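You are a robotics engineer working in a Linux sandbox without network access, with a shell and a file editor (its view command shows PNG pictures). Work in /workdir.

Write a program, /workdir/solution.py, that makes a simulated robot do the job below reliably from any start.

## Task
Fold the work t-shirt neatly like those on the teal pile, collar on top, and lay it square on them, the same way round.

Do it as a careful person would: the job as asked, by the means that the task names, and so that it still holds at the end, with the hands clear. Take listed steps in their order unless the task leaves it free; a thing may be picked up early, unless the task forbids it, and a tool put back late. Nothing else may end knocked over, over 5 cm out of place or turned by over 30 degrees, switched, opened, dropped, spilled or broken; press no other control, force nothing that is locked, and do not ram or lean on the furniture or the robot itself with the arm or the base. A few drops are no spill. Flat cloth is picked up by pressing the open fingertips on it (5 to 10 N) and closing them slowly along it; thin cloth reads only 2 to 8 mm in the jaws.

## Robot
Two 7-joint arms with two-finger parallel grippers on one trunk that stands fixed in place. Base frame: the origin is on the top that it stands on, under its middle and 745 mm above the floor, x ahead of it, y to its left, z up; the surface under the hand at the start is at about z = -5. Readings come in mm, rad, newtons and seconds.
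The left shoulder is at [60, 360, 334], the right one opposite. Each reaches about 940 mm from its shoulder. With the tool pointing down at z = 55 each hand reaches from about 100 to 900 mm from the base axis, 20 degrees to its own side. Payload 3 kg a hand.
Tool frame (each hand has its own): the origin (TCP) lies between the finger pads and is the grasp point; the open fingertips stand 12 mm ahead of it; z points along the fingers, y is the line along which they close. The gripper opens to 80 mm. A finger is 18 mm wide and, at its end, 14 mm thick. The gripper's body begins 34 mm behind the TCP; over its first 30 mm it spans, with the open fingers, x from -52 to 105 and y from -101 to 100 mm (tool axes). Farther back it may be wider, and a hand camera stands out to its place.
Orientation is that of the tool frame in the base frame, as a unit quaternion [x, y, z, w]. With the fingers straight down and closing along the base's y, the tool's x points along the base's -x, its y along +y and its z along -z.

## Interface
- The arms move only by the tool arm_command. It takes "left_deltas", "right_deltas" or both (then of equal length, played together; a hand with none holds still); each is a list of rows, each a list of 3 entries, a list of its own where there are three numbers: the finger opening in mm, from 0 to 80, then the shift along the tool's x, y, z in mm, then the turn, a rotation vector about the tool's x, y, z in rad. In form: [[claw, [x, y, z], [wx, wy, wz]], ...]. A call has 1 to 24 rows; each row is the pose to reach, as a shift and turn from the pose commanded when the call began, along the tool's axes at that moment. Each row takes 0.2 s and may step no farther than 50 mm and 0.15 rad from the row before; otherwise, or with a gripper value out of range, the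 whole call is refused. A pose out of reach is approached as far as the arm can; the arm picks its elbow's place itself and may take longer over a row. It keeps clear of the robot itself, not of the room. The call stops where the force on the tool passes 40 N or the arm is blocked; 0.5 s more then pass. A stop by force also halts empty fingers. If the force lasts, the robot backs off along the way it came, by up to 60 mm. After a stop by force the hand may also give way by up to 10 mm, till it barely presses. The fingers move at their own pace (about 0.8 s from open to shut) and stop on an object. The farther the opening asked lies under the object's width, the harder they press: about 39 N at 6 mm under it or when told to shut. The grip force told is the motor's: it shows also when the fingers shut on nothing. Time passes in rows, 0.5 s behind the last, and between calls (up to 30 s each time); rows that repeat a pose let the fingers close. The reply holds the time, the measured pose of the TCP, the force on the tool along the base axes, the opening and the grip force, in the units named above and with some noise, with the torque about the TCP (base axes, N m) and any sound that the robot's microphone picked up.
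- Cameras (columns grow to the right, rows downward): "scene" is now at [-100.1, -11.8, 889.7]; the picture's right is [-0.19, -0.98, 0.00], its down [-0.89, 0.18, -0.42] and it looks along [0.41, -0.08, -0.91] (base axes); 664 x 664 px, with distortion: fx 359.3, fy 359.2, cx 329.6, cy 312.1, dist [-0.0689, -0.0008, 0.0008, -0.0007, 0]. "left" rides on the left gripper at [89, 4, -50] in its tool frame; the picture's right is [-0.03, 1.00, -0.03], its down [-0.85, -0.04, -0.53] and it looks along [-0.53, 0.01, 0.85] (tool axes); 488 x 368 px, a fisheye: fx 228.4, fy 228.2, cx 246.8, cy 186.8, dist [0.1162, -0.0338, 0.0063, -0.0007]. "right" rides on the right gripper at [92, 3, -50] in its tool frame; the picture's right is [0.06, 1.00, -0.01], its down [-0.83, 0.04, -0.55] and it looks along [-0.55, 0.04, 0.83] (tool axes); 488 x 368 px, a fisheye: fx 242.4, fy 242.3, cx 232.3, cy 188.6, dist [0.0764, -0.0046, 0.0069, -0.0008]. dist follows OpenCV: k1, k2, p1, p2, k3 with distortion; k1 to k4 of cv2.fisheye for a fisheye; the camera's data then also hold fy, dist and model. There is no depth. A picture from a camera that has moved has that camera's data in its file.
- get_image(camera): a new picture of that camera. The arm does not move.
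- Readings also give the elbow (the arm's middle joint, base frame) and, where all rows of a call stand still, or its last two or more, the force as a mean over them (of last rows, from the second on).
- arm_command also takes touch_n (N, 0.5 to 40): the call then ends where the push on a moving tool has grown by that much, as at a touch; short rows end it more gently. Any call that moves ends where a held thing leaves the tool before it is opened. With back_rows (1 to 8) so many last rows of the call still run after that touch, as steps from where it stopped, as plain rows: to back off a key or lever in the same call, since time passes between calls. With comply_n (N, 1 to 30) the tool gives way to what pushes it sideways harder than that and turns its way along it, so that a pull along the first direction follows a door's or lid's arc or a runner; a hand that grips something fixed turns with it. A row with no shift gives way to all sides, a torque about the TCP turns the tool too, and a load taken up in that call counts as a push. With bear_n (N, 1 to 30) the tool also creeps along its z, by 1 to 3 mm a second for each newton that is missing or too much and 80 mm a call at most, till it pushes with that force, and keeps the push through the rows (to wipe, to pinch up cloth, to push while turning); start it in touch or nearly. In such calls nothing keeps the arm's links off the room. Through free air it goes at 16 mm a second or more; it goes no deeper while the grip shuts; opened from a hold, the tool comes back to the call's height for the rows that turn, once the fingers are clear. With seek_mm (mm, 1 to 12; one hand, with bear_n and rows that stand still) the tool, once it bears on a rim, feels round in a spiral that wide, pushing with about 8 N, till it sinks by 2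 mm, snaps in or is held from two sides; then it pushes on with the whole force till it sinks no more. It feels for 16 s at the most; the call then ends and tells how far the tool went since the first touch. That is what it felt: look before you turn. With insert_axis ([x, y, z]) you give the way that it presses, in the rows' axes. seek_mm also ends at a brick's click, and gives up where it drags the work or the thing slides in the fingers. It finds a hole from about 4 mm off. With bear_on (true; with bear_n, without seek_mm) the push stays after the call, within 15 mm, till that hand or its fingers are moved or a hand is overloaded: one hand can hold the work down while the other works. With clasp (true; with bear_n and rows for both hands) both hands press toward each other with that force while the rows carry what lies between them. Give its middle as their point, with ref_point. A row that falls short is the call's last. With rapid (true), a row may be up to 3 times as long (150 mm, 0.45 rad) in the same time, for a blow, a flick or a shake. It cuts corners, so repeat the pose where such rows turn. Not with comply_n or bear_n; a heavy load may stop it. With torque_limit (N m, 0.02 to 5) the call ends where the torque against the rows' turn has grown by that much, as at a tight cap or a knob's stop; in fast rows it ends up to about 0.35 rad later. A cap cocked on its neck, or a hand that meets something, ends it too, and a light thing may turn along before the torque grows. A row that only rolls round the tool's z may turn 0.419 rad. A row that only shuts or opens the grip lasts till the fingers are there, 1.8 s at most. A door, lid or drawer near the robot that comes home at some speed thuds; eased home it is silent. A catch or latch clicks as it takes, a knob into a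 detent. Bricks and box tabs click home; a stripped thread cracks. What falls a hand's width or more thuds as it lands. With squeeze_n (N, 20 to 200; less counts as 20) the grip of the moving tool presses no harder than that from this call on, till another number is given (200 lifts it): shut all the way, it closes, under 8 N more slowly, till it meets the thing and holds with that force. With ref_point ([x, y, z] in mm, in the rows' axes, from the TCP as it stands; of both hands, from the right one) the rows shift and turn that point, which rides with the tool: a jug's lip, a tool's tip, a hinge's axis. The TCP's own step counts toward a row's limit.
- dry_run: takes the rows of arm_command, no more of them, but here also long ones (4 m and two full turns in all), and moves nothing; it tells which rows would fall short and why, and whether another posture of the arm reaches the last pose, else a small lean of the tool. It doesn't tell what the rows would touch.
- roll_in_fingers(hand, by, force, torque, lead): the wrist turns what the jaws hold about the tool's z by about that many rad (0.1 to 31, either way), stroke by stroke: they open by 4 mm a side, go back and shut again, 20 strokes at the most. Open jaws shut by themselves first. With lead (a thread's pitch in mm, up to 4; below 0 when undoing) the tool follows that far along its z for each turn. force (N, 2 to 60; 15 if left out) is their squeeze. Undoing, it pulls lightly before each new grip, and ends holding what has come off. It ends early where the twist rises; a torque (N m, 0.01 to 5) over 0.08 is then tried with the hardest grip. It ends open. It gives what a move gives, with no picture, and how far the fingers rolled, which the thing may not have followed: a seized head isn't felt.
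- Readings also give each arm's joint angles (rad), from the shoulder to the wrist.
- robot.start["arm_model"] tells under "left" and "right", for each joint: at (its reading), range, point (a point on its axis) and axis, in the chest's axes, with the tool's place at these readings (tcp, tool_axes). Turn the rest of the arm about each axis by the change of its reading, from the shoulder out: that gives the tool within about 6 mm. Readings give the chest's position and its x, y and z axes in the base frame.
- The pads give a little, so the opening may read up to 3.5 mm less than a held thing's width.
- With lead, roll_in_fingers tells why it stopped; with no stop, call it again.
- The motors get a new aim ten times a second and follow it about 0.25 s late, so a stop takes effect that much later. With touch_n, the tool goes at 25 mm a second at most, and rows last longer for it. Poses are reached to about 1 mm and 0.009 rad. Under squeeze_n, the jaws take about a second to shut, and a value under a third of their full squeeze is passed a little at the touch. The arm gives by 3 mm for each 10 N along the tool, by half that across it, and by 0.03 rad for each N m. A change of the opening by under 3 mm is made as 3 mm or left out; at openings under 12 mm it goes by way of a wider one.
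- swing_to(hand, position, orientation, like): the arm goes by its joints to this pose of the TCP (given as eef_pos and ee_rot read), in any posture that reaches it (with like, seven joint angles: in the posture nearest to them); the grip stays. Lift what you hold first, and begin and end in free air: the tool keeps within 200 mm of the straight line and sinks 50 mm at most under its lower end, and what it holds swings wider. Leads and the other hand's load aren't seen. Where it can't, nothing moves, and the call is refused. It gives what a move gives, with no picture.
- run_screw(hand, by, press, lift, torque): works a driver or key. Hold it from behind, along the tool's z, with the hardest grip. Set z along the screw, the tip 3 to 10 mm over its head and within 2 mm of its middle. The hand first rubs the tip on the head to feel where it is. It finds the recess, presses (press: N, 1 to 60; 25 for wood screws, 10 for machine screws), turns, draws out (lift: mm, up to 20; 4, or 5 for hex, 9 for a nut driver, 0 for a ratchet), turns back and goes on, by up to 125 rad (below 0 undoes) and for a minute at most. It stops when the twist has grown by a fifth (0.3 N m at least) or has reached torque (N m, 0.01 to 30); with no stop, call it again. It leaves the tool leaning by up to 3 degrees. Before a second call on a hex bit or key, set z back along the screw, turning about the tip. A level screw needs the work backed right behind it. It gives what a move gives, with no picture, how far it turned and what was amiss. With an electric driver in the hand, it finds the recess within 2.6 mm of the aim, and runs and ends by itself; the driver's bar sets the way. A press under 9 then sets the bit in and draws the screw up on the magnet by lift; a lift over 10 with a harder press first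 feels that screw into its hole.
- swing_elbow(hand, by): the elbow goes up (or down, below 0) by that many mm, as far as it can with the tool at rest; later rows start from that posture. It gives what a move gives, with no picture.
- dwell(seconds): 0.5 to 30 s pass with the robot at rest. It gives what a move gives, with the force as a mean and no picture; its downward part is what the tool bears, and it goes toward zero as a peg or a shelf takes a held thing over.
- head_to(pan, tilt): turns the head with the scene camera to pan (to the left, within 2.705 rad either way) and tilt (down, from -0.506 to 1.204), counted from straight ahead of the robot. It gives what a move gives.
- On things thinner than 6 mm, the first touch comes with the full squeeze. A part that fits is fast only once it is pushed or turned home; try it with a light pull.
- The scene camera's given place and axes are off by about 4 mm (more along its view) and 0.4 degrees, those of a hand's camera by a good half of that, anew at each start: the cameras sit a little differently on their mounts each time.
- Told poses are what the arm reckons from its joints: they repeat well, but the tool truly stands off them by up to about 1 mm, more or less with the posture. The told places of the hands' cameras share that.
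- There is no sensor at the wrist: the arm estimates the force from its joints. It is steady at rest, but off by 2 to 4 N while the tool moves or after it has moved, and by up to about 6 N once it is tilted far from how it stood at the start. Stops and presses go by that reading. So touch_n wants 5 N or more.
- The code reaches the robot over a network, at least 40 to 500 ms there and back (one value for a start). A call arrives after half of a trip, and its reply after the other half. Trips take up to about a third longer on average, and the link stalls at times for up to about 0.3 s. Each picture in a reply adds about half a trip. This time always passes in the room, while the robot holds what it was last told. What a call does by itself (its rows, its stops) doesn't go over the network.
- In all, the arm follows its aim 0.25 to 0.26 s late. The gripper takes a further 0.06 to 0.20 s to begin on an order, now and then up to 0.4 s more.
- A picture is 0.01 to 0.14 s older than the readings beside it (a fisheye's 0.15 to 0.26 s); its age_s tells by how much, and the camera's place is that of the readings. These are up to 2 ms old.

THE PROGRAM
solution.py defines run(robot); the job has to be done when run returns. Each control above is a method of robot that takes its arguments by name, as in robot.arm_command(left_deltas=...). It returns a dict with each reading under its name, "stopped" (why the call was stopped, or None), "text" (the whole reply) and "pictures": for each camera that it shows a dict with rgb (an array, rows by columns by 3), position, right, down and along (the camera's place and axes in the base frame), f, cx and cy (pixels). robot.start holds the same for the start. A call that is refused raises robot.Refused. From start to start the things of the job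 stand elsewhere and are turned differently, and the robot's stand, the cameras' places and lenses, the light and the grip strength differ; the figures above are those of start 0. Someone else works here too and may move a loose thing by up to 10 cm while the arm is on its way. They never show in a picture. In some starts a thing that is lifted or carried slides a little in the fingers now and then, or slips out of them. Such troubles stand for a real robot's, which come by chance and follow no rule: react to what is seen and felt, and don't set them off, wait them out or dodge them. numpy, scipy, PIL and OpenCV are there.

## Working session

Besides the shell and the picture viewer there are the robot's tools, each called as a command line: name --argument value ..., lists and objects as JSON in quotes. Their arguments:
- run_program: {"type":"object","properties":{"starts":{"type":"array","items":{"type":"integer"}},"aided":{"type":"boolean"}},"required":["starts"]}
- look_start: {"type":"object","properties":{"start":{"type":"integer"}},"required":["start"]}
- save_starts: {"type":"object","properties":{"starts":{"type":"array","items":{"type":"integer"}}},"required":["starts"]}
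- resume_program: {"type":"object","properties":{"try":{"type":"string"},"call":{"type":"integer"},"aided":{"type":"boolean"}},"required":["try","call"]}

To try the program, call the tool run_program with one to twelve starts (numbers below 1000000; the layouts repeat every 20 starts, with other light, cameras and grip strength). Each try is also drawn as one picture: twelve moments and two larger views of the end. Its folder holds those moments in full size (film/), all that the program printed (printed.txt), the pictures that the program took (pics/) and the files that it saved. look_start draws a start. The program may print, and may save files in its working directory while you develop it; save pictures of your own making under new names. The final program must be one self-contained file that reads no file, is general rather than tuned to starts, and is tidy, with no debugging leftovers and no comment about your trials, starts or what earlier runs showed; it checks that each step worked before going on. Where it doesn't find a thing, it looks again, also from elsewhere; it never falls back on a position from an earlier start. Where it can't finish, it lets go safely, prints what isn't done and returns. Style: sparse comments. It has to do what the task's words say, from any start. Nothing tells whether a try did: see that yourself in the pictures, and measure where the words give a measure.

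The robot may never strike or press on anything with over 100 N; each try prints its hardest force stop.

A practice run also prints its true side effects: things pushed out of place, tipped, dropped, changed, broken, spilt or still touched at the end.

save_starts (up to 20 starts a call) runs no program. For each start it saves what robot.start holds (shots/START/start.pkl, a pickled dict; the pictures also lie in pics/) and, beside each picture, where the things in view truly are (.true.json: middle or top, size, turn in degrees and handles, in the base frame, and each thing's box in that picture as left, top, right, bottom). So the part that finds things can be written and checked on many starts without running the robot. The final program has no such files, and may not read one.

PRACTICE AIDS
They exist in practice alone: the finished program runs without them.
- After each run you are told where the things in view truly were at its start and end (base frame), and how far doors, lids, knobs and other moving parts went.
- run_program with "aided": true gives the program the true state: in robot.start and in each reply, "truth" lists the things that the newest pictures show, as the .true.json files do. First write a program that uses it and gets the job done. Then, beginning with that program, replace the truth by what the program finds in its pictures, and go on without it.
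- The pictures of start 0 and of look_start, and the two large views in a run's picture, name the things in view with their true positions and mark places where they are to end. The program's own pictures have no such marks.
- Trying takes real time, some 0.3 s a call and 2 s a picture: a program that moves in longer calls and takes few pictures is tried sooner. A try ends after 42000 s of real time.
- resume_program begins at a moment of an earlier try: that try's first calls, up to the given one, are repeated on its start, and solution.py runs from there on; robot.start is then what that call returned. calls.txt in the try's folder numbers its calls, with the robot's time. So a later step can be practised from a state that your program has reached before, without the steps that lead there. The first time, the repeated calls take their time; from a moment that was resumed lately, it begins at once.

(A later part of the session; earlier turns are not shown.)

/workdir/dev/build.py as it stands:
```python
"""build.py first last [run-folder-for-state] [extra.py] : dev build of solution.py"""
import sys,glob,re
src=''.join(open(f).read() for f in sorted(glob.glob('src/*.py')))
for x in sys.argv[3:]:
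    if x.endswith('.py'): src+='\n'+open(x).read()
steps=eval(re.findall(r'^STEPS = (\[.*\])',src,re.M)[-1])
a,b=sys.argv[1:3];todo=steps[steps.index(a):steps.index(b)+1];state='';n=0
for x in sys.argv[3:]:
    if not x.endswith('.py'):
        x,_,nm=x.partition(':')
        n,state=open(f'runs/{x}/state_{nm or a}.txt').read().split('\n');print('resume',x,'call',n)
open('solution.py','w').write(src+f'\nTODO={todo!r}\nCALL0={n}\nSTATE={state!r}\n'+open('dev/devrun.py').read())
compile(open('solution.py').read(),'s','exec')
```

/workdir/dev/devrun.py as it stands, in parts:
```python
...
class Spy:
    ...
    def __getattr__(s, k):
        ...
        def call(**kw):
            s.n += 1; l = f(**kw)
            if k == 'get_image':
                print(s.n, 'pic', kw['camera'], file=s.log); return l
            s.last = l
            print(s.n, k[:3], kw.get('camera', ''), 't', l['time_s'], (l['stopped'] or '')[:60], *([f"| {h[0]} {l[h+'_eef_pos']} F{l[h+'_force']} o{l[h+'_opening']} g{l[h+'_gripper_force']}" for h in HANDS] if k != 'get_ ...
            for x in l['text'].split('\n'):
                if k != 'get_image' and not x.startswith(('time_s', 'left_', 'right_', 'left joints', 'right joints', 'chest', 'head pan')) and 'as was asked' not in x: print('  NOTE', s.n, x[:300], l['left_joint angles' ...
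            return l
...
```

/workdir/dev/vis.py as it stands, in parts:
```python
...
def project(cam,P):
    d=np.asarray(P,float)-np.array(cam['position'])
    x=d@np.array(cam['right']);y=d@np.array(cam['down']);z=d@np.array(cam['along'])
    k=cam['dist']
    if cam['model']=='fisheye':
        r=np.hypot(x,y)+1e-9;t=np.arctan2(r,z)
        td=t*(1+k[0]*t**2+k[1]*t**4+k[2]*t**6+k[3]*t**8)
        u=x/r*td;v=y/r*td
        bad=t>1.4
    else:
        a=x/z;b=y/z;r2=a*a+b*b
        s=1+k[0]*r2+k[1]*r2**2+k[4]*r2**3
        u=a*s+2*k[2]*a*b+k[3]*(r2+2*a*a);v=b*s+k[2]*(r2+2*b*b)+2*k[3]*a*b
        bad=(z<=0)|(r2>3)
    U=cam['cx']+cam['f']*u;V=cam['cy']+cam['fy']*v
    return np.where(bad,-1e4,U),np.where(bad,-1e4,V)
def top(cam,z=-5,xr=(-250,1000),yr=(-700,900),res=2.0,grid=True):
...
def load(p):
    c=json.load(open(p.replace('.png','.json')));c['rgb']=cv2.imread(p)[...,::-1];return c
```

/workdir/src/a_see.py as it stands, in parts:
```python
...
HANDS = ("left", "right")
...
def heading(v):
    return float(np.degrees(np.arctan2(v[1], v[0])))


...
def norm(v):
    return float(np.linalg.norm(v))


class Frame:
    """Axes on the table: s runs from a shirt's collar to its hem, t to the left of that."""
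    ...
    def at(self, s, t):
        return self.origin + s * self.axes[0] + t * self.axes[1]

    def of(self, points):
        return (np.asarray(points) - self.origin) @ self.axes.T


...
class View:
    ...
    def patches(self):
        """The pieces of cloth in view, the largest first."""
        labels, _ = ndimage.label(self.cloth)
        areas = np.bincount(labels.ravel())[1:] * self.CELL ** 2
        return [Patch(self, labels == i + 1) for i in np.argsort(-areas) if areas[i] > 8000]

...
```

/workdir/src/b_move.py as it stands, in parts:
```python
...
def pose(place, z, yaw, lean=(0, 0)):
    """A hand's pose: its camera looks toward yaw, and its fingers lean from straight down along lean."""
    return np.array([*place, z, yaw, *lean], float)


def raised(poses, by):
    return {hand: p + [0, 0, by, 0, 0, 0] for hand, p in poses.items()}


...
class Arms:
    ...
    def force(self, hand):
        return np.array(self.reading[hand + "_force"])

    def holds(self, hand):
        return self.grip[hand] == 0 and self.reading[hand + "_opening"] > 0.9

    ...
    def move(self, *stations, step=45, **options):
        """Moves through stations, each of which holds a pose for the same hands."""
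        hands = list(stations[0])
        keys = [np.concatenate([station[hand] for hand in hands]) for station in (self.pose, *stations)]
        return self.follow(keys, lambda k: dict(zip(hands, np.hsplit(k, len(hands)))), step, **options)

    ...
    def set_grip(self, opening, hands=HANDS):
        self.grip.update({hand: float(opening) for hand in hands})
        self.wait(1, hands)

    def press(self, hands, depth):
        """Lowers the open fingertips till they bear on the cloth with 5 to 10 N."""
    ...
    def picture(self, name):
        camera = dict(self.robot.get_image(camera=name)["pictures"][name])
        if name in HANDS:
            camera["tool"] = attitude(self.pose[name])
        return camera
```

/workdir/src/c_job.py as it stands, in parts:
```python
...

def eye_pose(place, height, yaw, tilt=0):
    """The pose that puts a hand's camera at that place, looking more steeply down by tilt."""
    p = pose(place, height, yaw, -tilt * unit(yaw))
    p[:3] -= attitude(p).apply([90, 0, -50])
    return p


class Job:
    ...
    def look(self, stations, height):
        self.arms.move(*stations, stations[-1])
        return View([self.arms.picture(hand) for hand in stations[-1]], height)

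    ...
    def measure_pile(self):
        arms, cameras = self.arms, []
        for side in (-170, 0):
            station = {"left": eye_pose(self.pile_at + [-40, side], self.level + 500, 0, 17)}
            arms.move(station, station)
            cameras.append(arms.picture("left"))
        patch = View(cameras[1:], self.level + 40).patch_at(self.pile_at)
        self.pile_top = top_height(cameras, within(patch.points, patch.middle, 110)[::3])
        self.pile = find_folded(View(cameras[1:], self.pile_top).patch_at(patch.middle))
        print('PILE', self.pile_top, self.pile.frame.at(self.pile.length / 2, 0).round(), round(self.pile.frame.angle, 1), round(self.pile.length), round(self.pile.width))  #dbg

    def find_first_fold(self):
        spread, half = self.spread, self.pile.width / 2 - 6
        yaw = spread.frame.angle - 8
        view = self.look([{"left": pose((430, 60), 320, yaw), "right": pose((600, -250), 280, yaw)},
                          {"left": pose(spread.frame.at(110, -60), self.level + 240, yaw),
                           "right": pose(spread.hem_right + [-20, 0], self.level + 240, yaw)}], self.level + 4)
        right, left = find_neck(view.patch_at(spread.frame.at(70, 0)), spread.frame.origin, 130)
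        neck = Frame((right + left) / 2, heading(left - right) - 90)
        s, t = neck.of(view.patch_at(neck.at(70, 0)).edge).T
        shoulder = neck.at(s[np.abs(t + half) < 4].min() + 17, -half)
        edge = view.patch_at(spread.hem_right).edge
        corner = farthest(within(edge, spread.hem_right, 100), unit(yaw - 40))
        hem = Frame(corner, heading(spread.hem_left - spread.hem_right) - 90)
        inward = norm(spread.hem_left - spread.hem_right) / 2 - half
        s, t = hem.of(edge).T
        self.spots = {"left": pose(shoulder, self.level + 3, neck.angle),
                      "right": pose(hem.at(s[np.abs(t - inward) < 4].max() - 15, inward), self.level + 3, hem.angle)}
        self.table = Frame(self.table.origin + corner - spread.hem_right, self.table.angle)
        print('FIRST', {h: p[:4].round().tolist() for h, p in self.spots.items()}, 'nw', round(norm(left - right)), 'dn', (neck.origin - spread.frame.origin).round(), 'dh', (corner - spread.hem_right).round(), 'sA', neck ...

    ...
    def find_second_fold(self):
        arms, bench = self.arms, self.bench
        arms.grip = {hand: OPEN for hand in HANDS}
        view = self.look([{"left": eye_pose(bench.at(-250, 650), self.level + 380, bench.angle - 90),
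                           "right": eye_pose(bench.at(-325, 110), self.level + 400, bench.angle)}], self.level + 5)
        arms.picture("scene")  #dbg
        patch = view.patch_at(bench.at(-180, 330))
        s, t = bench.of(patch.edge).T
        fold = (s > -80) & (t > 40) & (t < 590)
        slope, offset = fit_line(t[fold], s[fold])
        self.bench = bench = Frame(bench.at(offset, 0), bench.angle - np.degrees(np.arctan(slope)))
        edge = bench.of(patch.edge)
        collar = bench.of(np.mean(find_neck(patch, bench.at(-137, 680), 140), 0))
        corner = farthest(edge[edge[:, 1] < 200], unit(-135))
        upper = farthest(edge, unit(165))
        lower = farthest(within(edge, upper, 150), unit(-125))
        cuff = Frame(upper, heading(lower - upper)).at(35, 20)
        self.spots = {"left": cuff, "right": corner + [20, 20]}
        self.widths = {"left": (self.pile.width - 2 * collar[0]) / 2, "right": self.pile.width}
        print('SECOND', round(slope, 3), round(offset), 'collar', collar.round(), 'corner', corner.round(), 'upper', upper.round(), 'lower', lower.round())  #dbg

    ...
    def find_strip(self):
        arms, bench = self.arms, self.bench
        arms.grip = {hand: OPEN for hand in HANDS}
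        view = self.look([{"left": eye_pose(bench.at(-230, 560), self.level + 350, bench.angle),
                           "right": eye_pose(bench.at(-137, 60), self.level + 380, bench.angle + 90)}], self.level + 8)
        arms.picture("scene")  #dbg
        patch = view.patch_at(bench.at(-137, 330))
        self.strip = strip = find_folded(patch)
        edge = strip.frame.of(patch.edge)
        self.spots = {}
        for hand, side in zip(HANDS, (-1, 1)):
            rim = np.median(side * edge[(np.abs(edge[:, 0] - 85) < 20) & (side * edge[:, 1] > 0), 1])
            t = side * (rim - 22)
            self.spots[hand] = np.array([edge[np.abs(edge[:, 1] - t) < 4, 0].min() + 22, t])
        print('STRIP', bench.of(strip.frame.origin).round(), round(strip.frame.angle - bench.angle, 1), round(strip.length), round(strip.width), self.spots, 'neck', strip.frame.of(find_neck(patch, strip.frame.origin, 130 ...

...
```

View /workdir/pics/t.png

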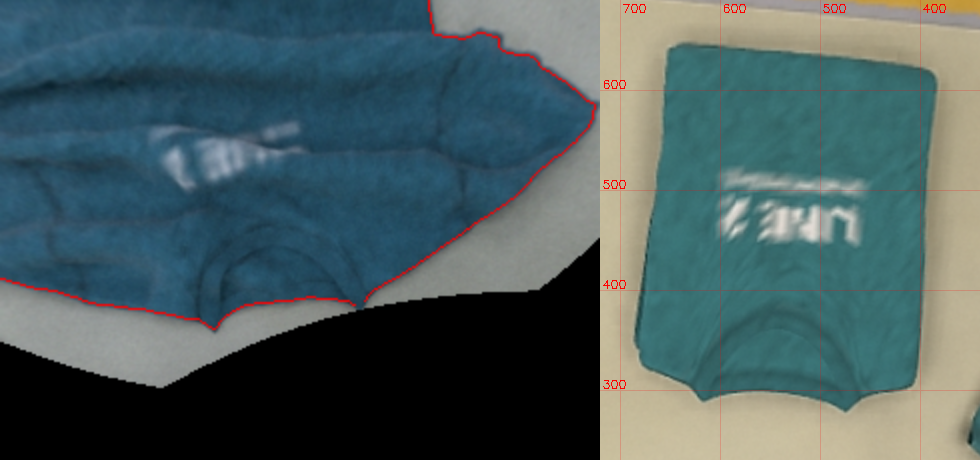

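```bash
cd /workdir && python - <<'E'
s=open('src/c_job.py').read()
s=s.replace("def eye_pose(place, height, yaw, tilt=0):","def eye_pose(place, height, yaw, tilt=16):")
s=s.replace("self.level + 500, 0, 17)","self.level + 520, 0, 18)").replace("[-40, side]","[-50, side]")
s=s.replace('''{"left": pose(spread.frame.at(110, -60), self.level + 240, yaw),
                           "right": pose(spread.hem_right + [-20, 0], self.level + 240, yaw)}]''','''{"left": eye_pose(spread.frame.at(20, -50), self.level + 320, yaw),
                           "right": eye_pose(spread.hem_right + [-50, 0], self.level + 320, yaw, 8)}]''')
s=s.replace("bench.at(-250, 650), self.level + 380","bench.at(-250, 600), self.level + 400").replace("bench.at(-325, 110), self.level + 400","bench.at(-250, 110), self.level + 450")
s=s.replace("bench.at(-230, 560), self.level + 350","bench.at(-185, 560), self.level + 380").replace("bench.at(-137, 60), self.level + 380","bench.at(-137, 100), self.level + 380")
open('src/c_job.py','w').write(s)
E
python dev/build.py survey fold_in_half
```

```text
(no output)
```

run_program --starts '[11,19,0]' --aided true

```text
start 11: the program ran to its end; ended at 81 s after 39 calls; force stops 0; side effects: staff tee is still touched; picture: runs/011_start11/film.png
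truly, at the start (base frame, mm): work t-shirt middle [353.0, 11.0, 7.0], its own corners (two of the hem, then the upper outer ends) [[615.0, -180.0, -1.0], [625.0, 283.0, 10.0], [223.0, 321.0, 11.0], [235.0, -348.0, 4.0]], the middle of its top edge [122.0, -20.0, -1.0], 72% lying open; folded work t-shirt middle [459.0, 531.0, 26.0], turned 85.0 degrees; folded work t-shirt middle [454.0, 540.0, 6.0], turned 83.0 degrees
truly, at the end (base frame, mm): work t-shirt middle [425.0, -70.0, 2.0], its own corners (two of the hem, then the upper outer ends) [[470.0, -427.0, 15.0], [214.0, -400.0, -2.0], [163.0, 100.0, -2.0], [415.0, 106.0, 10.0]], the middle of its top edge [502.0, 227.0, 1.0], 73% lying open
[survey @0 t0] [measure_pile @1 t0] AGREE 0.9893499972789502
PILE 30.0 [460. 532.] -5.2 350 272
[find_first_fold @5 t5] FIRST {'left': [145.0, -151.0, -2.0, -3.0], 'right': [593.0, -79.0, -2.0, -1.0]} nw 150 dn [-7. -2.] dh [-11.  -8.] sA [  50. -130.] yaw 0
[lift_by_first_fold @8 t11] LEVEL -3.1999999999999993
PULL 599 2.1
PULL 613 0.8
PULL 627 1.3
PULL 641 2.6
PULL 655 4.2
[lay_face_down @20 t42] [find_second_fold @24 t54] SECOND 0.011 -10 collar [-130.  682.] corner [-361.   -3.] upper [-476.  465.] lower [-414.  385.]
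[fold_second_side @28 t58] EXC the fingers did not catch the cloth
END 39 80.6 wall 530

start 19: the program ran to its end; ended at 62 s after 36 calls; force stops 1, the hardest at 57 N; side effects: staff tee is still touched; picture: runs/011_start19/film.png
truly, at the start (base frame, mm): work t-shirt middle [419.0, 41.0, 3.0], its own corners (two of the hem, then the upper outer ends) [[712.0, -97.0, -5.0], [635.0, 359.0, 6.0], [233.0, 321.0, 7.0], [370.0, -334.0, 0.0]], the middle of its top edge [198.0, -33.0, -5.0], 72% lying open; folded work t-shirt middle [407.0, 602.0, 23.0], turned 103.0 degrees; folded work t-shirt middle [402.0, 602.0, 2.0], turned 101.0 degrees
truly, at the end (base frame, mm): work t-shirt middle [462.0, -12.0, -2.0], its own corners (two of the hem, then the upper outer ends) [[578.0, -354.0, 4.0], [325.0, -376.0, -5.0], [169.0, 110.0, -6.0], [416.0, 160.0, 6.0]], the middle of its top edge [480.0, 296.0, -5.0], 73% lying open
[survey @0 t0] [measure_pile @1 t0] AGREE 0.9686363116200511
PILE 27.0 [410. 605.] 12.8 348 271
[find_first_fold @5 t4] FIRST {'left': [249.0, -159.0, -2.0, 8.0], 'right': [671.0, -1.0, -2.0, 9.0]} nw 147 dn [ 1. -9.] dh [-10. -12.] sA [  50. -130.] yaw 11
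[lift_by_first_fold @8 t9] LEVEL -6.449999999999999
PULL 595 0.7
PULL 609 0.9
PULL 623 0.9
PULL 637 1.4
PULL 651 3.8
PULL 665 5.2
[lay_face_down @21 t34] [find_second_fold @25 t45] SECOND 0.027 -14 collar [-134.  676.] corner [-353.   -5.] upper [-480.  479.] lower [-415.  377.]
[fold_second_side @29 t48]   NOTE 36 stops so far: 1, the hardest at 57 N [1.386, 0.305, -0.155, 2.759, 1.133, 0.333, -1.372] [0.068, 0.267, -0.052, 2.876, -0.014, 0.26, -0.051]
  NOTE 36 stopped in row 1 (right hand): the force on the tool passed its limit at 57 N (the readings are from after the stop); the commanded pose is now the measured one [1.386, 0.305, -0.155, 2.759, 1.133, 0.333, -1.372] [0.068, 0.267, -0.052, 2.876, -0.014, 0.26, -0.051]
WANTED {'left': array([189.,  76.,  13., -85., -15.,  -1.]), 'right': array([ 335., -359.,    8.,    5.,  -15.,   -1.])}
EXC stopped in row 1 (right hand): the force on the tool passed its limit at 57 N (the readings are from after the stop); the commanded pose is now the measured one
END 36 62.1 wall 417

start 0: the program ran to its end; ended at 68 s after 33 calls; force stops 1, the hardest at 54 N; side effects: staff tee is still touched; picture: runs/011_start0/film.png
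truly, at the start (base frame, mm): work t-shirt middle [350.0, -5.0, 6.0], its own corners (two of the hem, then the upper outer ends) [[630.0, -169.0, -3.0], [593.0, 292.0, 9.0], [189.0, 290.0, 9.0], [269.0, -375.0, 2.0]], the middle of its top edge [124.0, -59.0, -3.0], 72% lying open
truly, at the end (base frame, mm): work t-shirt middle [463.0, -75.0, 4.0], its own corners (two of the hem, then the upper outer ends) [[545.0, -442.0, 0.0], [312.0, -356.0, -3.0], [259.0, 53.0, -4.0], [467.0, 71.0, 22.0]], the middle of its top edge [533.0, 211.0, 7.0], 72% lying open
[survey @0 t0] [measure_pile @1 t0] AGREE 0.9916935947047781
PILE 28.0 [415. 540.] 5.3 348 270
[find_first_fold @5 t5] FIRST {'left': [159.0, -190.0, -2.0, 3.0], 'right': [597.0, -76.0, -2.0, 5.0]} nw 148 dn [2. 8.] dh [1. 2.] sA [  48. -129.] yaw 6
[lift_by_first_fold @8 t10] LEVEL -4.65
PULL 598 0.7
PULL 612 0.3
PULL 626 1.8
PULL 640 1.9
PULL 654 2.6
PULL 668 5.8
[lay_face_down @21 t45] [find_second_fold @25 t56] SECOND -0.046 25 collar [-127.  700.] corner [-463.  153.] upper [-453.  500.] lower [-396.  363.]
[fold_second_side @29 t60]   NOTE 33 stops so far: 1, the hardest at 54 N [1.169, 0.384, -0.061, 2.548, 0.672, 0.4, -1.1] [0.237, 0.213, 0.077, 3.0, 0.143, 0.45, 0.166]
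  NOTE 33 stopped in row 1 (right hand): the force on the tool passed its limit at 54 N (the readings are from after the stop); the commanded pose is now the measured one [1.169, 0.384, -0.061, 2.548, 0.672, 0.4, -1.1] [0.237, 0.213, 0.077, 3.0, 0.143, 0.45, 0.166]
WANTED {'left': array([244.,   3.,  16., -90., -15.,  -0.]), 'right': array([ 224., -300.,   11.,    0.,  -30.,   -5.])}
EXC stopped in row 1 (right hand): the force on the tool passed its limit at 54 N (the readings are from after the stop); the commanded pose is now the measured one
END 33 68.2 wall 465
```

```bash
cd /workdir && for s in 11 19 0; do sed -n '9,16p;29,40p' runs/011_start$s/log.txt | sed 's/stopped in row/ST/; s/: the force on the tool[a-z ]*//' | cut -c1-190; echo; done; cat > dev/fz.py <<'E'
"""fz.py z x0 x1 y0 y1 res cols group... ; group = run:idx,idx (indices into the program's pictures): fused top views"""
import sys,glob,os;sys.path[:0]=['dev']
from vis import *
z,x0,x1,y0,y1,res=map(float,sys.argv[1:7]);cols=int(sys.argv[7]);ims=[]
X,Y=np.meshgrid(np.arange(x1,x0,-res),np.arange(y1,y0,-res),indexing='ij');P=np.stack([X,Y,0*X+z],-1)
for g in sys.argv[8:]:
    r,ix=g.split(':');f=[x for x in sorted(glob.glob(f'runs/{r}/pics/*.png')) if not os.path.basename(x).startswith('000')]
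    out=None;best=0*X
    for i in map(int,ix.split(',')):
        c=load(f[i]);im=top(c,z,(x0,x1),(y0,y1),res);U,V=project(c,P);d=P-c['position']
        w=-d[...,2]/np.linalg.norm(d,axis=-1)*((U>0)&(U<c['rgb'].shape[1])&(V>0))*np.where((V<258)|('scene' in f[i]),1,.01)
        if out is None: out=im
        out[w>best]=im[w>best];best=np.maximum(best,w)
    cv2.putText(out,g,(30,out.shape[0]-6),0,.45,(0,0,0));ims.append(out)
while len(ims)%cols: ims.append(ims[0]*0)
cv2.imwrite('pics/t.png',np.vstack([np.hstack(ims[i:i+cols]) for i in range(0,len(ims),cols)]))
E
python dev/fz.py 0 100 780 -520 380 1.8 3 011_start11:5,6 011_start19:5,6 011_start0:5,6
```

```text
9 arm  t 14.8  | l [144.9, -151.5, 23.8] F[-0.9, -0.6, 0.5] o33.8 g0.1 | r [593.8, -79.6, 24.3] F[0.8, -0.6, 0.7] o34.2 g0.0
10 arm  t 16.8 ST 5 (left hand)| l [144.2, -152.0, 12.0] F[0.5, -1.1, 2.9] o33.8 g0.1 | r [593.2, -80.0, 12.6] F[2.5, 0.2, 2.7] o34.2 g0.0
11 arm  t 17.9  | l [144.3, -152.0, 11.5] F[0.4, -1.4, 8.4] o33.8 g0.0 | r [593.5, -79.5, 11.8] F[0.6, -1.7, 6.1] o34.2 g0.0
12 arm  t 20.3  | l [144.3, -152.4, 11.6] F[1.4, -0.1, 6.4] o24.0 g0.3 | r [593.5, -79.3, 12.0] F[1.1, -1.6, 4.0] o21.8 g1.2
13 arm  t 21.8  | l [144.3, -151.7, 11.6] F[0.2, 0.0, 6.9] o14.4 g1.2 | r [594.0, -79.1, 11.9] F[0.4, 1.1, 5.5] o12.2 g1.1
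14 arm  t 27.8  | l [144.5, -152.2, 11.7] F[0.6, -1.2, 5.3] o5.8 g4.4 | r [594.0, -78.9, 11.9] F[1.5, -0.1, 5.6] o3.6 g14.5
15 arm  t 34.0  | l [354.6, 188.6, 545.9] F[-1.7, -0.1, -0.9] o2.6 g37.2 | r [299.1, -381.8, 546.7] F[0.5, 0.9, -0.9] o3.2 g12.6
16 arm  t 36.1  | l [355.6, 200.4, 546.2] F[-0.5, -1.7, -1.4] o2.6 g37.6 | r [296.9, -394.1, 545.9] F[0.1, 2.5, 0.1] o3.2 g12.9
29 arm  t 62.9  | l [178.5, 53.0, 20.0] F[1.1, -0.1, 6.5] o33.4 g0.3 | r [227.6, -387.6, 19.8] F[0.0, -2.3, 0.2] o34.2 g0.1
30 arm  t 64.3 ST 2 (left hand)| l [178.9, 52.9, 19.7] F[0.7, 0.6, 5.9] o33.2 g0.0 | r [228.7, -387.5, 17.5] F[-0.7, -2.1, 0.0] o34.2 g0.1
31 arm  t 65.4  | l [179.0, 52.6, 19.0] F[-2.1, -0.6, 14.0] o32.8 g0.2 | r [229.0, -387.5, 14.9] F[0.2, -1.2, 2.5] o34.2 g0.0
32 arm  t 66.6  | l [179.0, 52.6, 18.9] F[-1.5, 2.8, 15.8] o32.8 g0.2 | r [229.2, -387.4, 14.3] F[-1.2, -0.9, 10.6] o34.2 g0.1
33 arm  t 67.8  | l [178.8, 52.5, 18.9] F[-1.1, 1.7, 14.4] o33.0 g0.0 | r [229.4, -387.4, 14.5] F[-1.1, -1.9, 4.2] o34.2 g0.0
34 arm  t 68.9  | l [179.2, 52.4, 19.0] F[-1.9, 0.9, 13.4] o32.8 g0.2 | r [229.2, -387.4, 14.1] F[1.1, -0.8, 15.0] o34.2 g0.0
35 arm  t 70.0  | l [179.0, 52.3, 19.0] F[1.2, 1.5, 12.9] o33.2 g0.1 | r [228.7, -387.3, 15.0] F[0.5, -1.0, 2.1] o34.2 g0.0
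36 arm  t 71.2  | l [179.1, 52.4, 18.9] F[-0.4, 0.4, 15.0] o33.0 g0.0 | r [229.2, -387.4, 14.5] F[0.5, -1.3, 8.1] o34.2 g0.1
37 arm  t 73.1  | l [179.5, 52.2, 18.0] F[1.8, -0.9, 12.3] o22.6 g0.1 | r [229.5, -386.7, 14.1] F[1.0, -0.5, 14.2] o23.8 g0.0
38 arm  t 74.6  | l [179.8, 52.4, 17.2] F[2.9, 0.4, 7.1] o12.4 g0.0 | r [229.5, -387.0, 14.3] F[1.2, -1.1, 10.5] o14.4 g1.6
39 arm  t 80.6  | l [179.0, 52.6, 16.0] F[1.4, -1.0, 1.5] o0.0 g28.1 | r [229.4, -387.0, 14.4] F[1.7, -2.4, 8.8] o6.4 g6.6

9 arm  t 11.6  | l [249.2, -158.3, 24.0] F[-0.1, 0.5, 0.7] o34.0 g0.0 | r [670.5, -1.3, 24.5] F[0.0, -0.8, -0.7] o33.6 g0.0
10 arm  t 13.4 ST 6 (right hand)| l [249.8, -158.4, 9.0] F[-0.6, -1.1, 1.7] o34.0 g0.0 | r [670.3, -0.7, 8.9] F[-1.2, -0.3, 1.6] o33.6 g0.1
11 arm  t 14.2  | l [249.7, -158.6, 8.6] F[-0.2, 0.8, 6.3] o34.0 g0.2 | r [671.0, -0.5, 8.3] F[-2.1, -1.3, 5.8] o33.4 g0.1
12 arm  t 15.8  | l [249.8, -158.9, 8.6] F[-1.1, 0.4, 6.1] o23.8 g0.1 | r [671.3, -0.1, 8.4] F[-1.8, -0.5, 5.0] o23.8 g1.0
13 arm  t 16.8  | l [249.8, -158.8, 8.6] F[-2.6, -0.1, 5.6] o14.2 g1.6 | r [671.2, -0.8, 8.4] F[-1.2, 0.5, 4.5] o14.1 g0.8
14 arm  t 22.3  | l [249.9, -158.7, 8.6] F[-1.5, 0.1, 4.5] o3.4 g31.0 | r [670.7, -0.6, 8.5] F[-1.2, 0.8, 4.1] o5.1 g3.4
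15 arm  t 27.7  | l [373.6, 229.9, 543.1] F[-1.7, -0.6, -2.9] o3.4 g31.0 | r [433.9, -337.4, 542.9] F[-1.0, 1.6, -1.5] o3.2 g30.5
16 arm  t 28.7  | l [371.9, 241.9, 543.5] F[0.0, -0.6, -2.4] o3.4 g31.4 | r [435.6, -350.1, 542.9] F[-0.5, 0.8, 0.5] o3.2 g31.1
29 pic scene
30 arm  t 51.1  | l [188.8, 75.9, 16.8] F[-2.5, 0.9, -0.3] o34.4 g0.0 | r [335.0, -359.9, 16.5] F[-1.9, 0.8, 0.4] o34.2 g0.1
31 arm  t 52.2 ST 2 (left hand)| l [189.3, 76.1, 15.8] F[0.1, 0.9, 2.1] o34.4 g0.0 | r [334.7, -360.0, 13.9] F[-1.0, 1.1, 1.4] o34.2 g0.1
32 arm  t 53.0  | l [189.4, 76.1, 15.5] F[-0.9, 1.8, 6.0] o34.0 g0.1 | r [334.9, -359.8, 11.0] F[-1.0, 0.7, 0.9] o34.2 g0.0
33 arm  t 53.7  | l [189.5, 76.0, 15.4] F[-1.5, 2.6, 7.8] o33.8 g0.1 | r [335.3, -359.8, 9.7] F[-2.0, -0.1, 7.5] o34.0 g0.1
34 arm  t 55.3  | l [189.9, 76.2, 14.3] F[-1.1, 1.1, 6.1] o23.8 g0.1 | r [336.2, -359.7, 9.7] F[0.2, -0.2, 3.3] o24.3 g0.5
35 arm  t 57.1  | l [189.2, 75.9, 13.2] F[0.2, 0.6, 3.5] o13.7 g0.1 | r [335.8, -359.6, 9.3] F[0.3, 1.4, 11.5] o13.3 g0.0
36 arm  t 62.1 ST 1 (right hand)| l [189.1, 76.1, 12.8] F[-0.6, 0.3, -1.7] o0.0 g24.3 | r [335.8, -359.5, 10.0] F[-0.7, 0.9, 2.0] o4.2 g5.1

9 arm  t 13.6  | l [158.8, -191.1, 23.7] F[-2.1, -1.1, -1.5] o34.3 g0.0 | r [597.6, -74.9, 24.4] F[-0.2, 0.2, 0.6] o34.3 g0.0
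10 arm  t 15.5 ST 5 (right hand)| l [158.9, -190.8, 11.0] F[-1.5, -0.7, -1.0] o24.5 g0.2 | r [597.4, -75.3, 10.9] F[0.5, -1.5, 2.3] o34.3 g0.0
11 arm  t 16.6  | l [159.0, -191.2, 10.1] F[-1.7, -0.1, 4.5] o33.9 g0.0 | r [597.8, -75.1, 10.4] F[-1.4, -2.1, 6.3] o34.3 g0.0
12 arm  t 18.8  | l [159.2, -191.1, 10.1] F[-1.5, 0.5, 5.1] o24.1 g0.9 | r [597.8, -75.0, 10.4] F[0.4, -1.4, 6.1] o22.0 g1.7
13 arm  t 24.7  | l [158.6, -191.2, 10.1] F[-0.7, 1.8, 5.5] o14.3 g0.8 | r [597.5, -75.2, 10.5] F[0.8, -1.3, 5.8] o12.6 g1.5
14 arm  t 30.7  | l [158.7, -191.2, 10.2] F[0.1, 0.1, 6.2] o5.6 g4.0 | r [597.8, -75.1, 10.5] F[-0.4, -0.5, 5.6] o2.4 g38.9
15 arm  t 36.8  | l [386.1, 148.1, 544.4] F[-0.4, -0.2, -1.7] o3.1 g39.1 | r [362.8, -423.9, 544.3] F[0.7, -1.0, -0.4] o2.4 g38.7
16 arm  t 38.8  | l [386.9, 159.6, 544.5] F[-2.9, -1.6, -1.0] o3.1 g39.3 | r [361.9, -437.6, 544.3] F[-1.6, -0.2, -0.5] o2.4 g39.6
29 pic scene
30 arm  t 64.7  | l [244.2, 2.7, 18.3] F[-0.5, 0.3, 1.4] o33.9 g0.1 | r [223.3, -299.2, 17.6] F[-1.5, -1.5, 1.2] o34.3 g0.2
31 arm  t 66.0 ST 2 (left hand)| l [244.7, 2.2, 18.2] F[-1.8, -1.1, 3.7] o33.9 g0.0 | r [223.8, -300.2, 15.9] F[0.4, -1.5, -0.3] o34.3 g0.1
32 arm  t 67.0  | l [244.4, 2.1, 17.4] F[0.2, 0.5, 8.9] o33.6 g0.0 | r [224.4, -300.1, 13.7] F[-3.0, -2.4, 4.7] o34.3 g0.0
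33 arm  t 68.2 ST 1 (right hand)| l [244.4, 2.1, 17.8] F[-2.0, -0.6, 2.4] o33.9 g0.0 | r [224.9, -299.9, 13.3] F[0.7, -0.8, 9.2] o34.3 g0.0
```

View /workdir/pics/t.png

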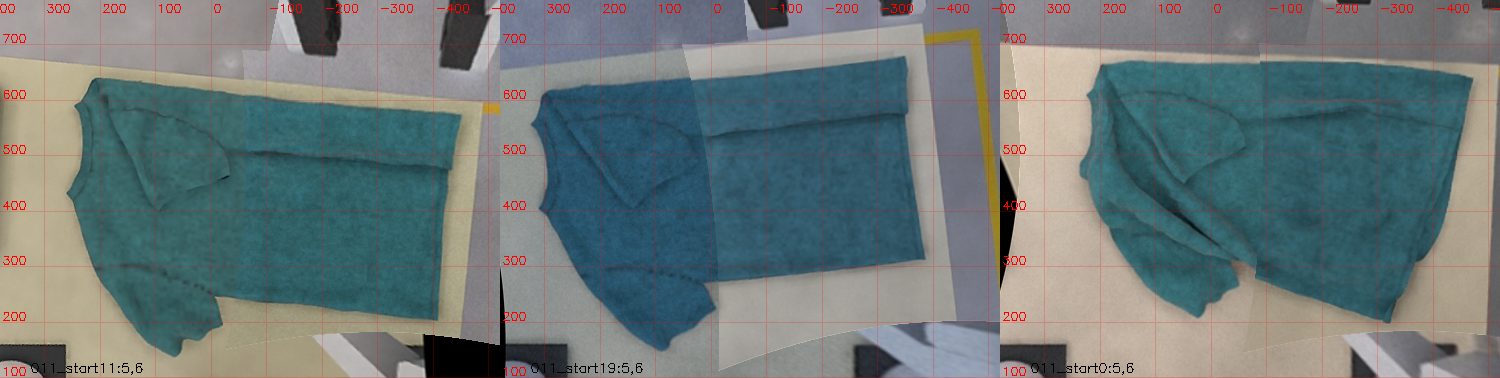

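```bash
cd /workdir && ls runs/011_start0/film runs/011_start11/film && python - <<'E'
import cv2,glob,numpy as np
f=sorted(glob.glob('runs/011_start0/film/*.png'));print(cv2.imread(f[0]).shape)
E
```

```text
runs/011_start0/film:
00_0s.png
01_0s.png
02_5s.png
03_17s.png
04_25s.png
05_31s.png
06_37s.png
07_42s.png
08_51s.png
09_62s.png
10_67s.png
11_68s.png

runs/011_start11/film:
00_0s.png
01_0s.png
02_11s.png
03_17s.png
04_28s.png
05_34s.png
06_47s.png
07_52s.png
08_59s.png
09_65s.png
10_81s.png
11_81s.png
(400, 640, 3)
```

View /workdir/runs/011_start0/film.png

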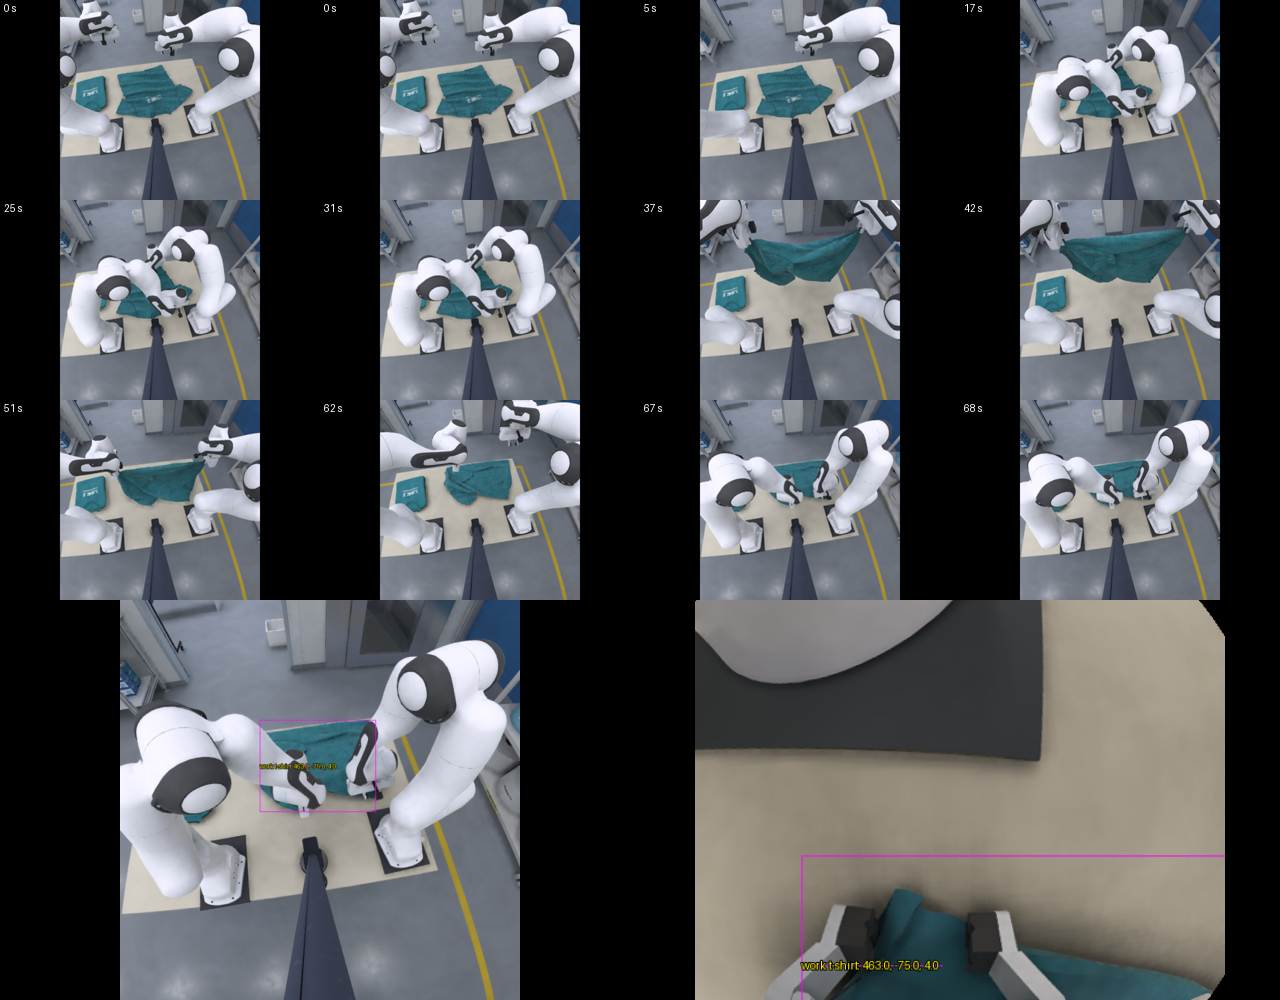

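```bash
cd /workdir && cat > dev/x_pinch.py <<'E'
def pinches(self):
    arms=self.arms;sp=self.spread
    hem=Frame((sp.hem_left+sp.hem_right)/2,heading(sp.hem_left-sp.hem_right)-90)
    rng=np.random.default_rng(int(abs(arms.pose['left'][0])*10));out=open('res.txt','w')
    self.level=[t for t in arms.robot.start['truth'] if 'neck' in t][0]['neck'][2]-2
    yaws={'left':hem.angle-180,'right':hem.angle+180}
    arms.move({'left':pose((560,250),300,-90),'right':pose((560,-200),300,90)})
    combos=[(15,34),(28,34),(15,52),(28,52)];rng.shuffle(combos)
    for k,ts in enumerate([(135,-135),(170,-105),(105,-170)]):
        par=dict(zip(HANDS,combos[2*k%4:][:2]));lean=-14 if k==2 else 0
        arms.grip={h:float(par[h][1]) for h in HANDS}
        view=self.look([{h:pose(hem.at(-60,t),self.level+150,yaws[h]) for h,t in zip(HANDS,ts)}],self.level+4)
        e=hem.of(np.vstack([p.edge for p in view.patches()]))
        e=e[np.abs(e[:,0])<60]
        spots={h:pose(hem.at(e[np.abs(e[:,1]-t)<4,0].max()-par[h][0],t),self.level+3,yaws[h],-lean*hem.axes[0]*1.8) for h,t in zip(HANDS,ts)}
        arms.move(raised(spots,50),raised(spots,22));note=''
        try:
            if k<2: arms.press(HANDS,25)
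            else:
                arms.move(raised(spots,0),step=4,touch_n=6);arms.move(raised(arms.pose,-1))
            f=[arms.force(h)[2] for h in HANDS];t0=arms.reading['time_s']
            arms.set_grip(0)
        except Failed as x: note=str(x)[:90];f=[0,0];t0=0
        o=[(arms.reading[h+'_opening'],arms.reading[h+'_gripper_force']) for h in HANDS];t1=arms.reading['time_s']
        up={h:p+[*(-25*hem.axes[0]),100,0,0,0] for h,p in spots.items()}
        for p in up.values(): p[4:]=0
        arms.move(up,up,step=30)
        for i,h in enumerate(HANDS):
            im=np.ascontiguousarray(arms.picture(h)['rgb'][20:320,110:370,::-1])
            txt=f"{k} {par[h]} o{arms.reading[h+'_opening']} g{arms.reading[h+'_gripper_force']:.0f}"
            cv2.putText(im,txt,(2,20),0,.7,(0,0,255),2);cv2.imwrite(f'p{k}{h[0]}.png',im)
            print(txt,h[0],'F',f[i],o[i],round(t1-t0,1),note,file=out,flush=True)
        if k<2:
            arms.move(raised(spots,20),step=30);arms.set_grip(34)
Job.pinches=pinches
STEPS = ["survey", "pinches"]
E
python dev/build.py survey pinches dev/x_pinch.py
```

```text
(no output)
```

run_program --starts '[0,1,3,4,5,6,8,9]' --aided true

```text
start 0: the program ran to its end; ended at 65 s after 37 calls; force stops 0; side effects: staff tee is still touched; picture: runs/012_start0/film.png
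truly, at the start (base frame, mm): work t-shirt middle [350.0, -5.0, 6.0], its own corners (two of the hem, then the upper outer ends) [[630.0, -169.0, -3.0], [593.0, 292.0, 9.0], [189.0, 290.0, 9.0], [269.0, -375.0, 2.0]], the middle of its top edge [124.0, -59.0, -3.0], 72% lying open
truly, at the end (base frame, mm): work t-shirt middle [353.0, -4.0, 11.0], its own corners (two of the hem, then the upper outer ends) [[619.0, -104.0, 54.0], [606.0, 203.0, 0.0], [190.0, 289.0, 10.0], [270.0, -374.0, 2.0]], the middle of its top edge [124.0, -59.0, -3.0], 71% lying open; folded work t-shirt middle [416.0, 540.0, 25.0], turned 96.0 degrees; folded work t-shirt middle [411.0, 540.0, 4.0], turned 93.0 degrees
[survey @0 t0] [pinches @1 t0] END 37 63.6 wall 714

start 1: the program ran to its end; ended at 50 s after 36 calls; force stops 0; side effects: staff tee is still touched; picture: runs/012_start1/film.png
truly, at the start (base frame, mm): work t-shirt middle [378.0, -31.0, 5.0], its own corners (two of the hem, then the upper outer ends) [[668.0, -174.0, -3.0], [599.0, 284.0, 8.0], [196.0, 253.0, 9.0], [323.0, -405.0, 2.0]], the middle of its top edge [155.0, -100.0, -3.0], 72% lying open; folded work t-shirt middle [403.0, 516.0, 25.0], turned 96.0 degrees; folded work t-shirt middle [398.0, 516.0, 4.0], turned 93.0 degrees
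truly, at the end (base frame, mm): work t-shirt middle [379.0, -29.0, 11.0], its own corners (two of the hem, then the upper outer ends) [[637.0, -108.0, 21.0], [614.0, 188.0, 16.0], [197.0, 252.0, 10.0], [323.0, -404.0, 2.0]], the middle of its top edge [155.0, -101.0, -3.0], 70% lying open; folded work t-shirt middle [403.0, 516.0, 25.0], turned 96.0 degrees; folded work t-shirt middle [398.0, 516.0, 4.0], turned 93.0 degrees
[survey @0 t0] [pinches @1 t0] END 36 48.7 wall 573

start 3: the program ran to its end; ended at 56 s after 37 calls; force stops 0; side effects: staff tee is still touched; picture: runs/012_start3/film.png
truly, at the start (base frame, mm): work t-shirt middle [409.0, -31.0, 4.0], its own corners (two of the hem, then the upper outer ends) [[659.0, -236.0, -4.0], [696.0, 225.0, 7.0], [297.0, 287.0, 8.0], [270.0, -382.0, 1.0]], the middle of its top edge [177.0, -48.0, -4.0], 72% lying open; folded work t-shirt middle [537.0, 483.0, 24.0], turned 85.0 degrees; folded work t-shirt middle [532.0, 491.0, 3.0], turned 83.0 degrees
truly, at the end (base frame, mm): work t-shirt middle [411.0, -27.0, 11.0], its own corners (two of the hem, then the upper outer ends) [[646.0, -159.0, 41.0], [661.0, 112.0, 10.0], [297.0, 287.0, 8.0], [270.0, -382.0, 0.0]], the middle of its top edge [176.0, -48.0, -4.0], 69% lying open; folded work t-shirt middle [537.0, 483.0, 24.0], turned 85.0 degrees; folded work t-shirt middle [532.0, 491.0, 3.0], turned 83.0 degrees
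[survey @0 t0] [pinches @1 t0] END 37 55.6 wall 602

start 4: the program ran to its end; ended at 48 s after 38 calls; force stops 0; side effects: staff tee is still touched; picture: runs/012_start4/film.png
truly, at the start (base frame, mm): work t-shirt middle [389.0, -60.0, 1.0], its own corners (two of the hem, then the upper outer ends) [[634.0, -272.0, -8.0], [683.0, 188.0, 4.0], [286.0, 260.0, 4.0], [241.0, -408.0, -2.0]], the middle of its top edge [156.0, -71.0, -8.0], 72% lying open
truly, at the end (base frame, mm): work t-shirt middle [393.0, -61.0, 7.0], its own corners (two of the hem, then the upper outer ends) [[626.0, -207.0, 22.0], [679.0, 84.0, 8.0], [286.0, 260.0, 5.0], [242.0, -407.0, -2.0]], the middle of its top edge [156.0, -71.0, -8.0], 70% lying open
[survey @0 t0] [pinches @1 t0] END 38 47.9 wall 621

start 5: the program ran to its end; ended at 46 s after 37 calls; force stops 0; side effects: staff tee is still touched; picture: runs/012_start5/film.png
truly, at the start (base frame, mm): work t-shirt middle [425.0, -44.0, 9.0], its own corners (two of the hem, then the upper outer ends) [[667.0, -260.0, 1.0], [722.0, 200.0, 12.0], [326.0, 277.0, 13.0], [272.0, -390.0, 5.0]], the middle of its top edge [192.0, -52.0, 1.0], 72% lying open; folded work t-shirt middle [520.0, 510.0, 28.0], turned 90.0 degrees; folded work t-shirt middle [515.0, 509.0, 8.0], turned 88.0 degrees
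truly, at the end (base frame, mm): work t-shirt middle [429.0, -41.0, 14.0], its own corners (two of the hem, then the upper outer ends) [[671.0, -192.0, 38.0], [699.0, 139.0, 0.0], [326.0, 277.0, 12.0], [272.0, -390.0, 4.0]], the middle of its top edge [191.0, -52.0, 1.0], 71% lying open
[survey @0 t0] [pinches @1 t0] END 37 45.8 wall 507

start 6: the program ran to its end; ended at 55 s after 36 calls; force stops 0; side effects: staff tee is still touched; picture: runs/012_start6/film.png
truly, at the start (base frame, mm): work t-shirt middle [380.0, -57.0, 8.0], its own corners (two of the hem, then the upper outer ends) [[639.0, -251.0, -1.0], [656.0, 211.0, 11.0], [254.0, 256.0, 11.0], [256.0, -414.0, 4.0]], the middle of its top edge [149.0, -84.0, -1.0], 72% lying open; folded work t-shirt middle [545.0, 485.0, 27.0], turned 73.0 degrees; folded work t-shirt middle [544.0, 499.0, 6.0], turned 70.0 degrees
truly, at the end (base frame, mm): work t-shirt middle [383.0, -56.0, 14.0], its own corners (two of the hem, then the upper outer ends) [[636.0, -179.0, 47.0], [641.0, 93.0, 3.0], [255.0, 255.0, 12.0], [257.0, -414.0, 4.0]], the middle of its top edge [149.0, -84.0, -1.0], 69% lying open; folded work t-shirt middle [545.0, 485.0, 27.0], turned 73.0 degrees; folded work t-shirt middle [544.0, 499.0, 6.0], turned 70.0 degrees
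[survey @0 t0] [pinches @1 t0] END 36 54.6 wall 632

start 8: the program ran to its end; ended at 63 s after 37 calls; force stops 0; side effects: staff tee is still touched; picture: runs/012_start8/film.png
truly, at the start (base frame, mm): work t-shirt middle [375.0, -32.0, 2.0], its own corners (two of the hem, then the upper outer ends) [[650.0, -204.0, -6.0], [628.0, 258.0, 5.0], [224.0, 269.0, 6.0], [282.0, -398.0, -1.0]], the middle of its top edge [147.0, -78.0, -6.0], 72% lying open; folded work t-shirt middle [552.0, 496.0, 21.0], turned 85.0 degrees; folded work t-shirt middle [546.0, 503.0, 1.0], turned 82.0 degrees
truly, at the end (base frame, mm): work t-shirt middle [377.0, -29.0, 9.0], its own corners (two of the hem, then the upper outer ends) [[636.0, -130.0, 48.0], [611.0, 144.0, 5.0], [224.0, 269.0, 6.0], [282.0, -398.0, -1.0]], the middle of its top edge [147.0, -78.0, -6.0], 68% lying open; folded work t-shirt middle [552.0, 496.0, 21.0], turned 85.0 degrees; folded work t-shirt middle [546.0, 503.0, 1.0], turned 82.0 degrees
[survey @0 t0] [pinches @1 t0] END 37 61.5 wall 663

start 9: the program ran to its end; ended at 51 s after 37 calls; force stops 0; side effects: staff tee is still touched; picture: runs/012_start9/film.png
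truly, at the start (base frame, mm): work t-shirt middle [368.0, 1.0, 7.0], its own corners (two of the hem, then the upper outer ends) [[651.0, -155.0, -2.0], [603.0, 305.0, 10.0], [199.0, 292.0, 10.0], [295.0, -370.0, 3.0]], the middle of its top edge [143.0, -58.0, -2.0], 72% lying open; folded work t-shirt middle [385.0, 535.0, 26.0], turned 88.0 degrees; folded work t-shirt middle [380.0, 549.0, 6.0], turned 86.0 degrees
truly, at the end (base frame, mm): work t-shirt middle [370.0, 2.0, 11.0], its own corners (two of the hem, then the upper outer ends) [[642.0, -70.0, 40.0], [586.0, 223.0, 17.0], [200.0, 292.0, 11.0], [296.0, -370.0, 3.0]], the middle of its top edge [143.0, -58.0, -2.0], 70% lying open; folded work t-shirt middle [385.0, 535.0, 26.0], turned 88.0 degrees; folded work t-shirt middle [380.0, 549.0, 6.0], turned 86.0 degrees
[survey @0 t0] [pinches @1 t0] END 37 50.4 wall 584
```

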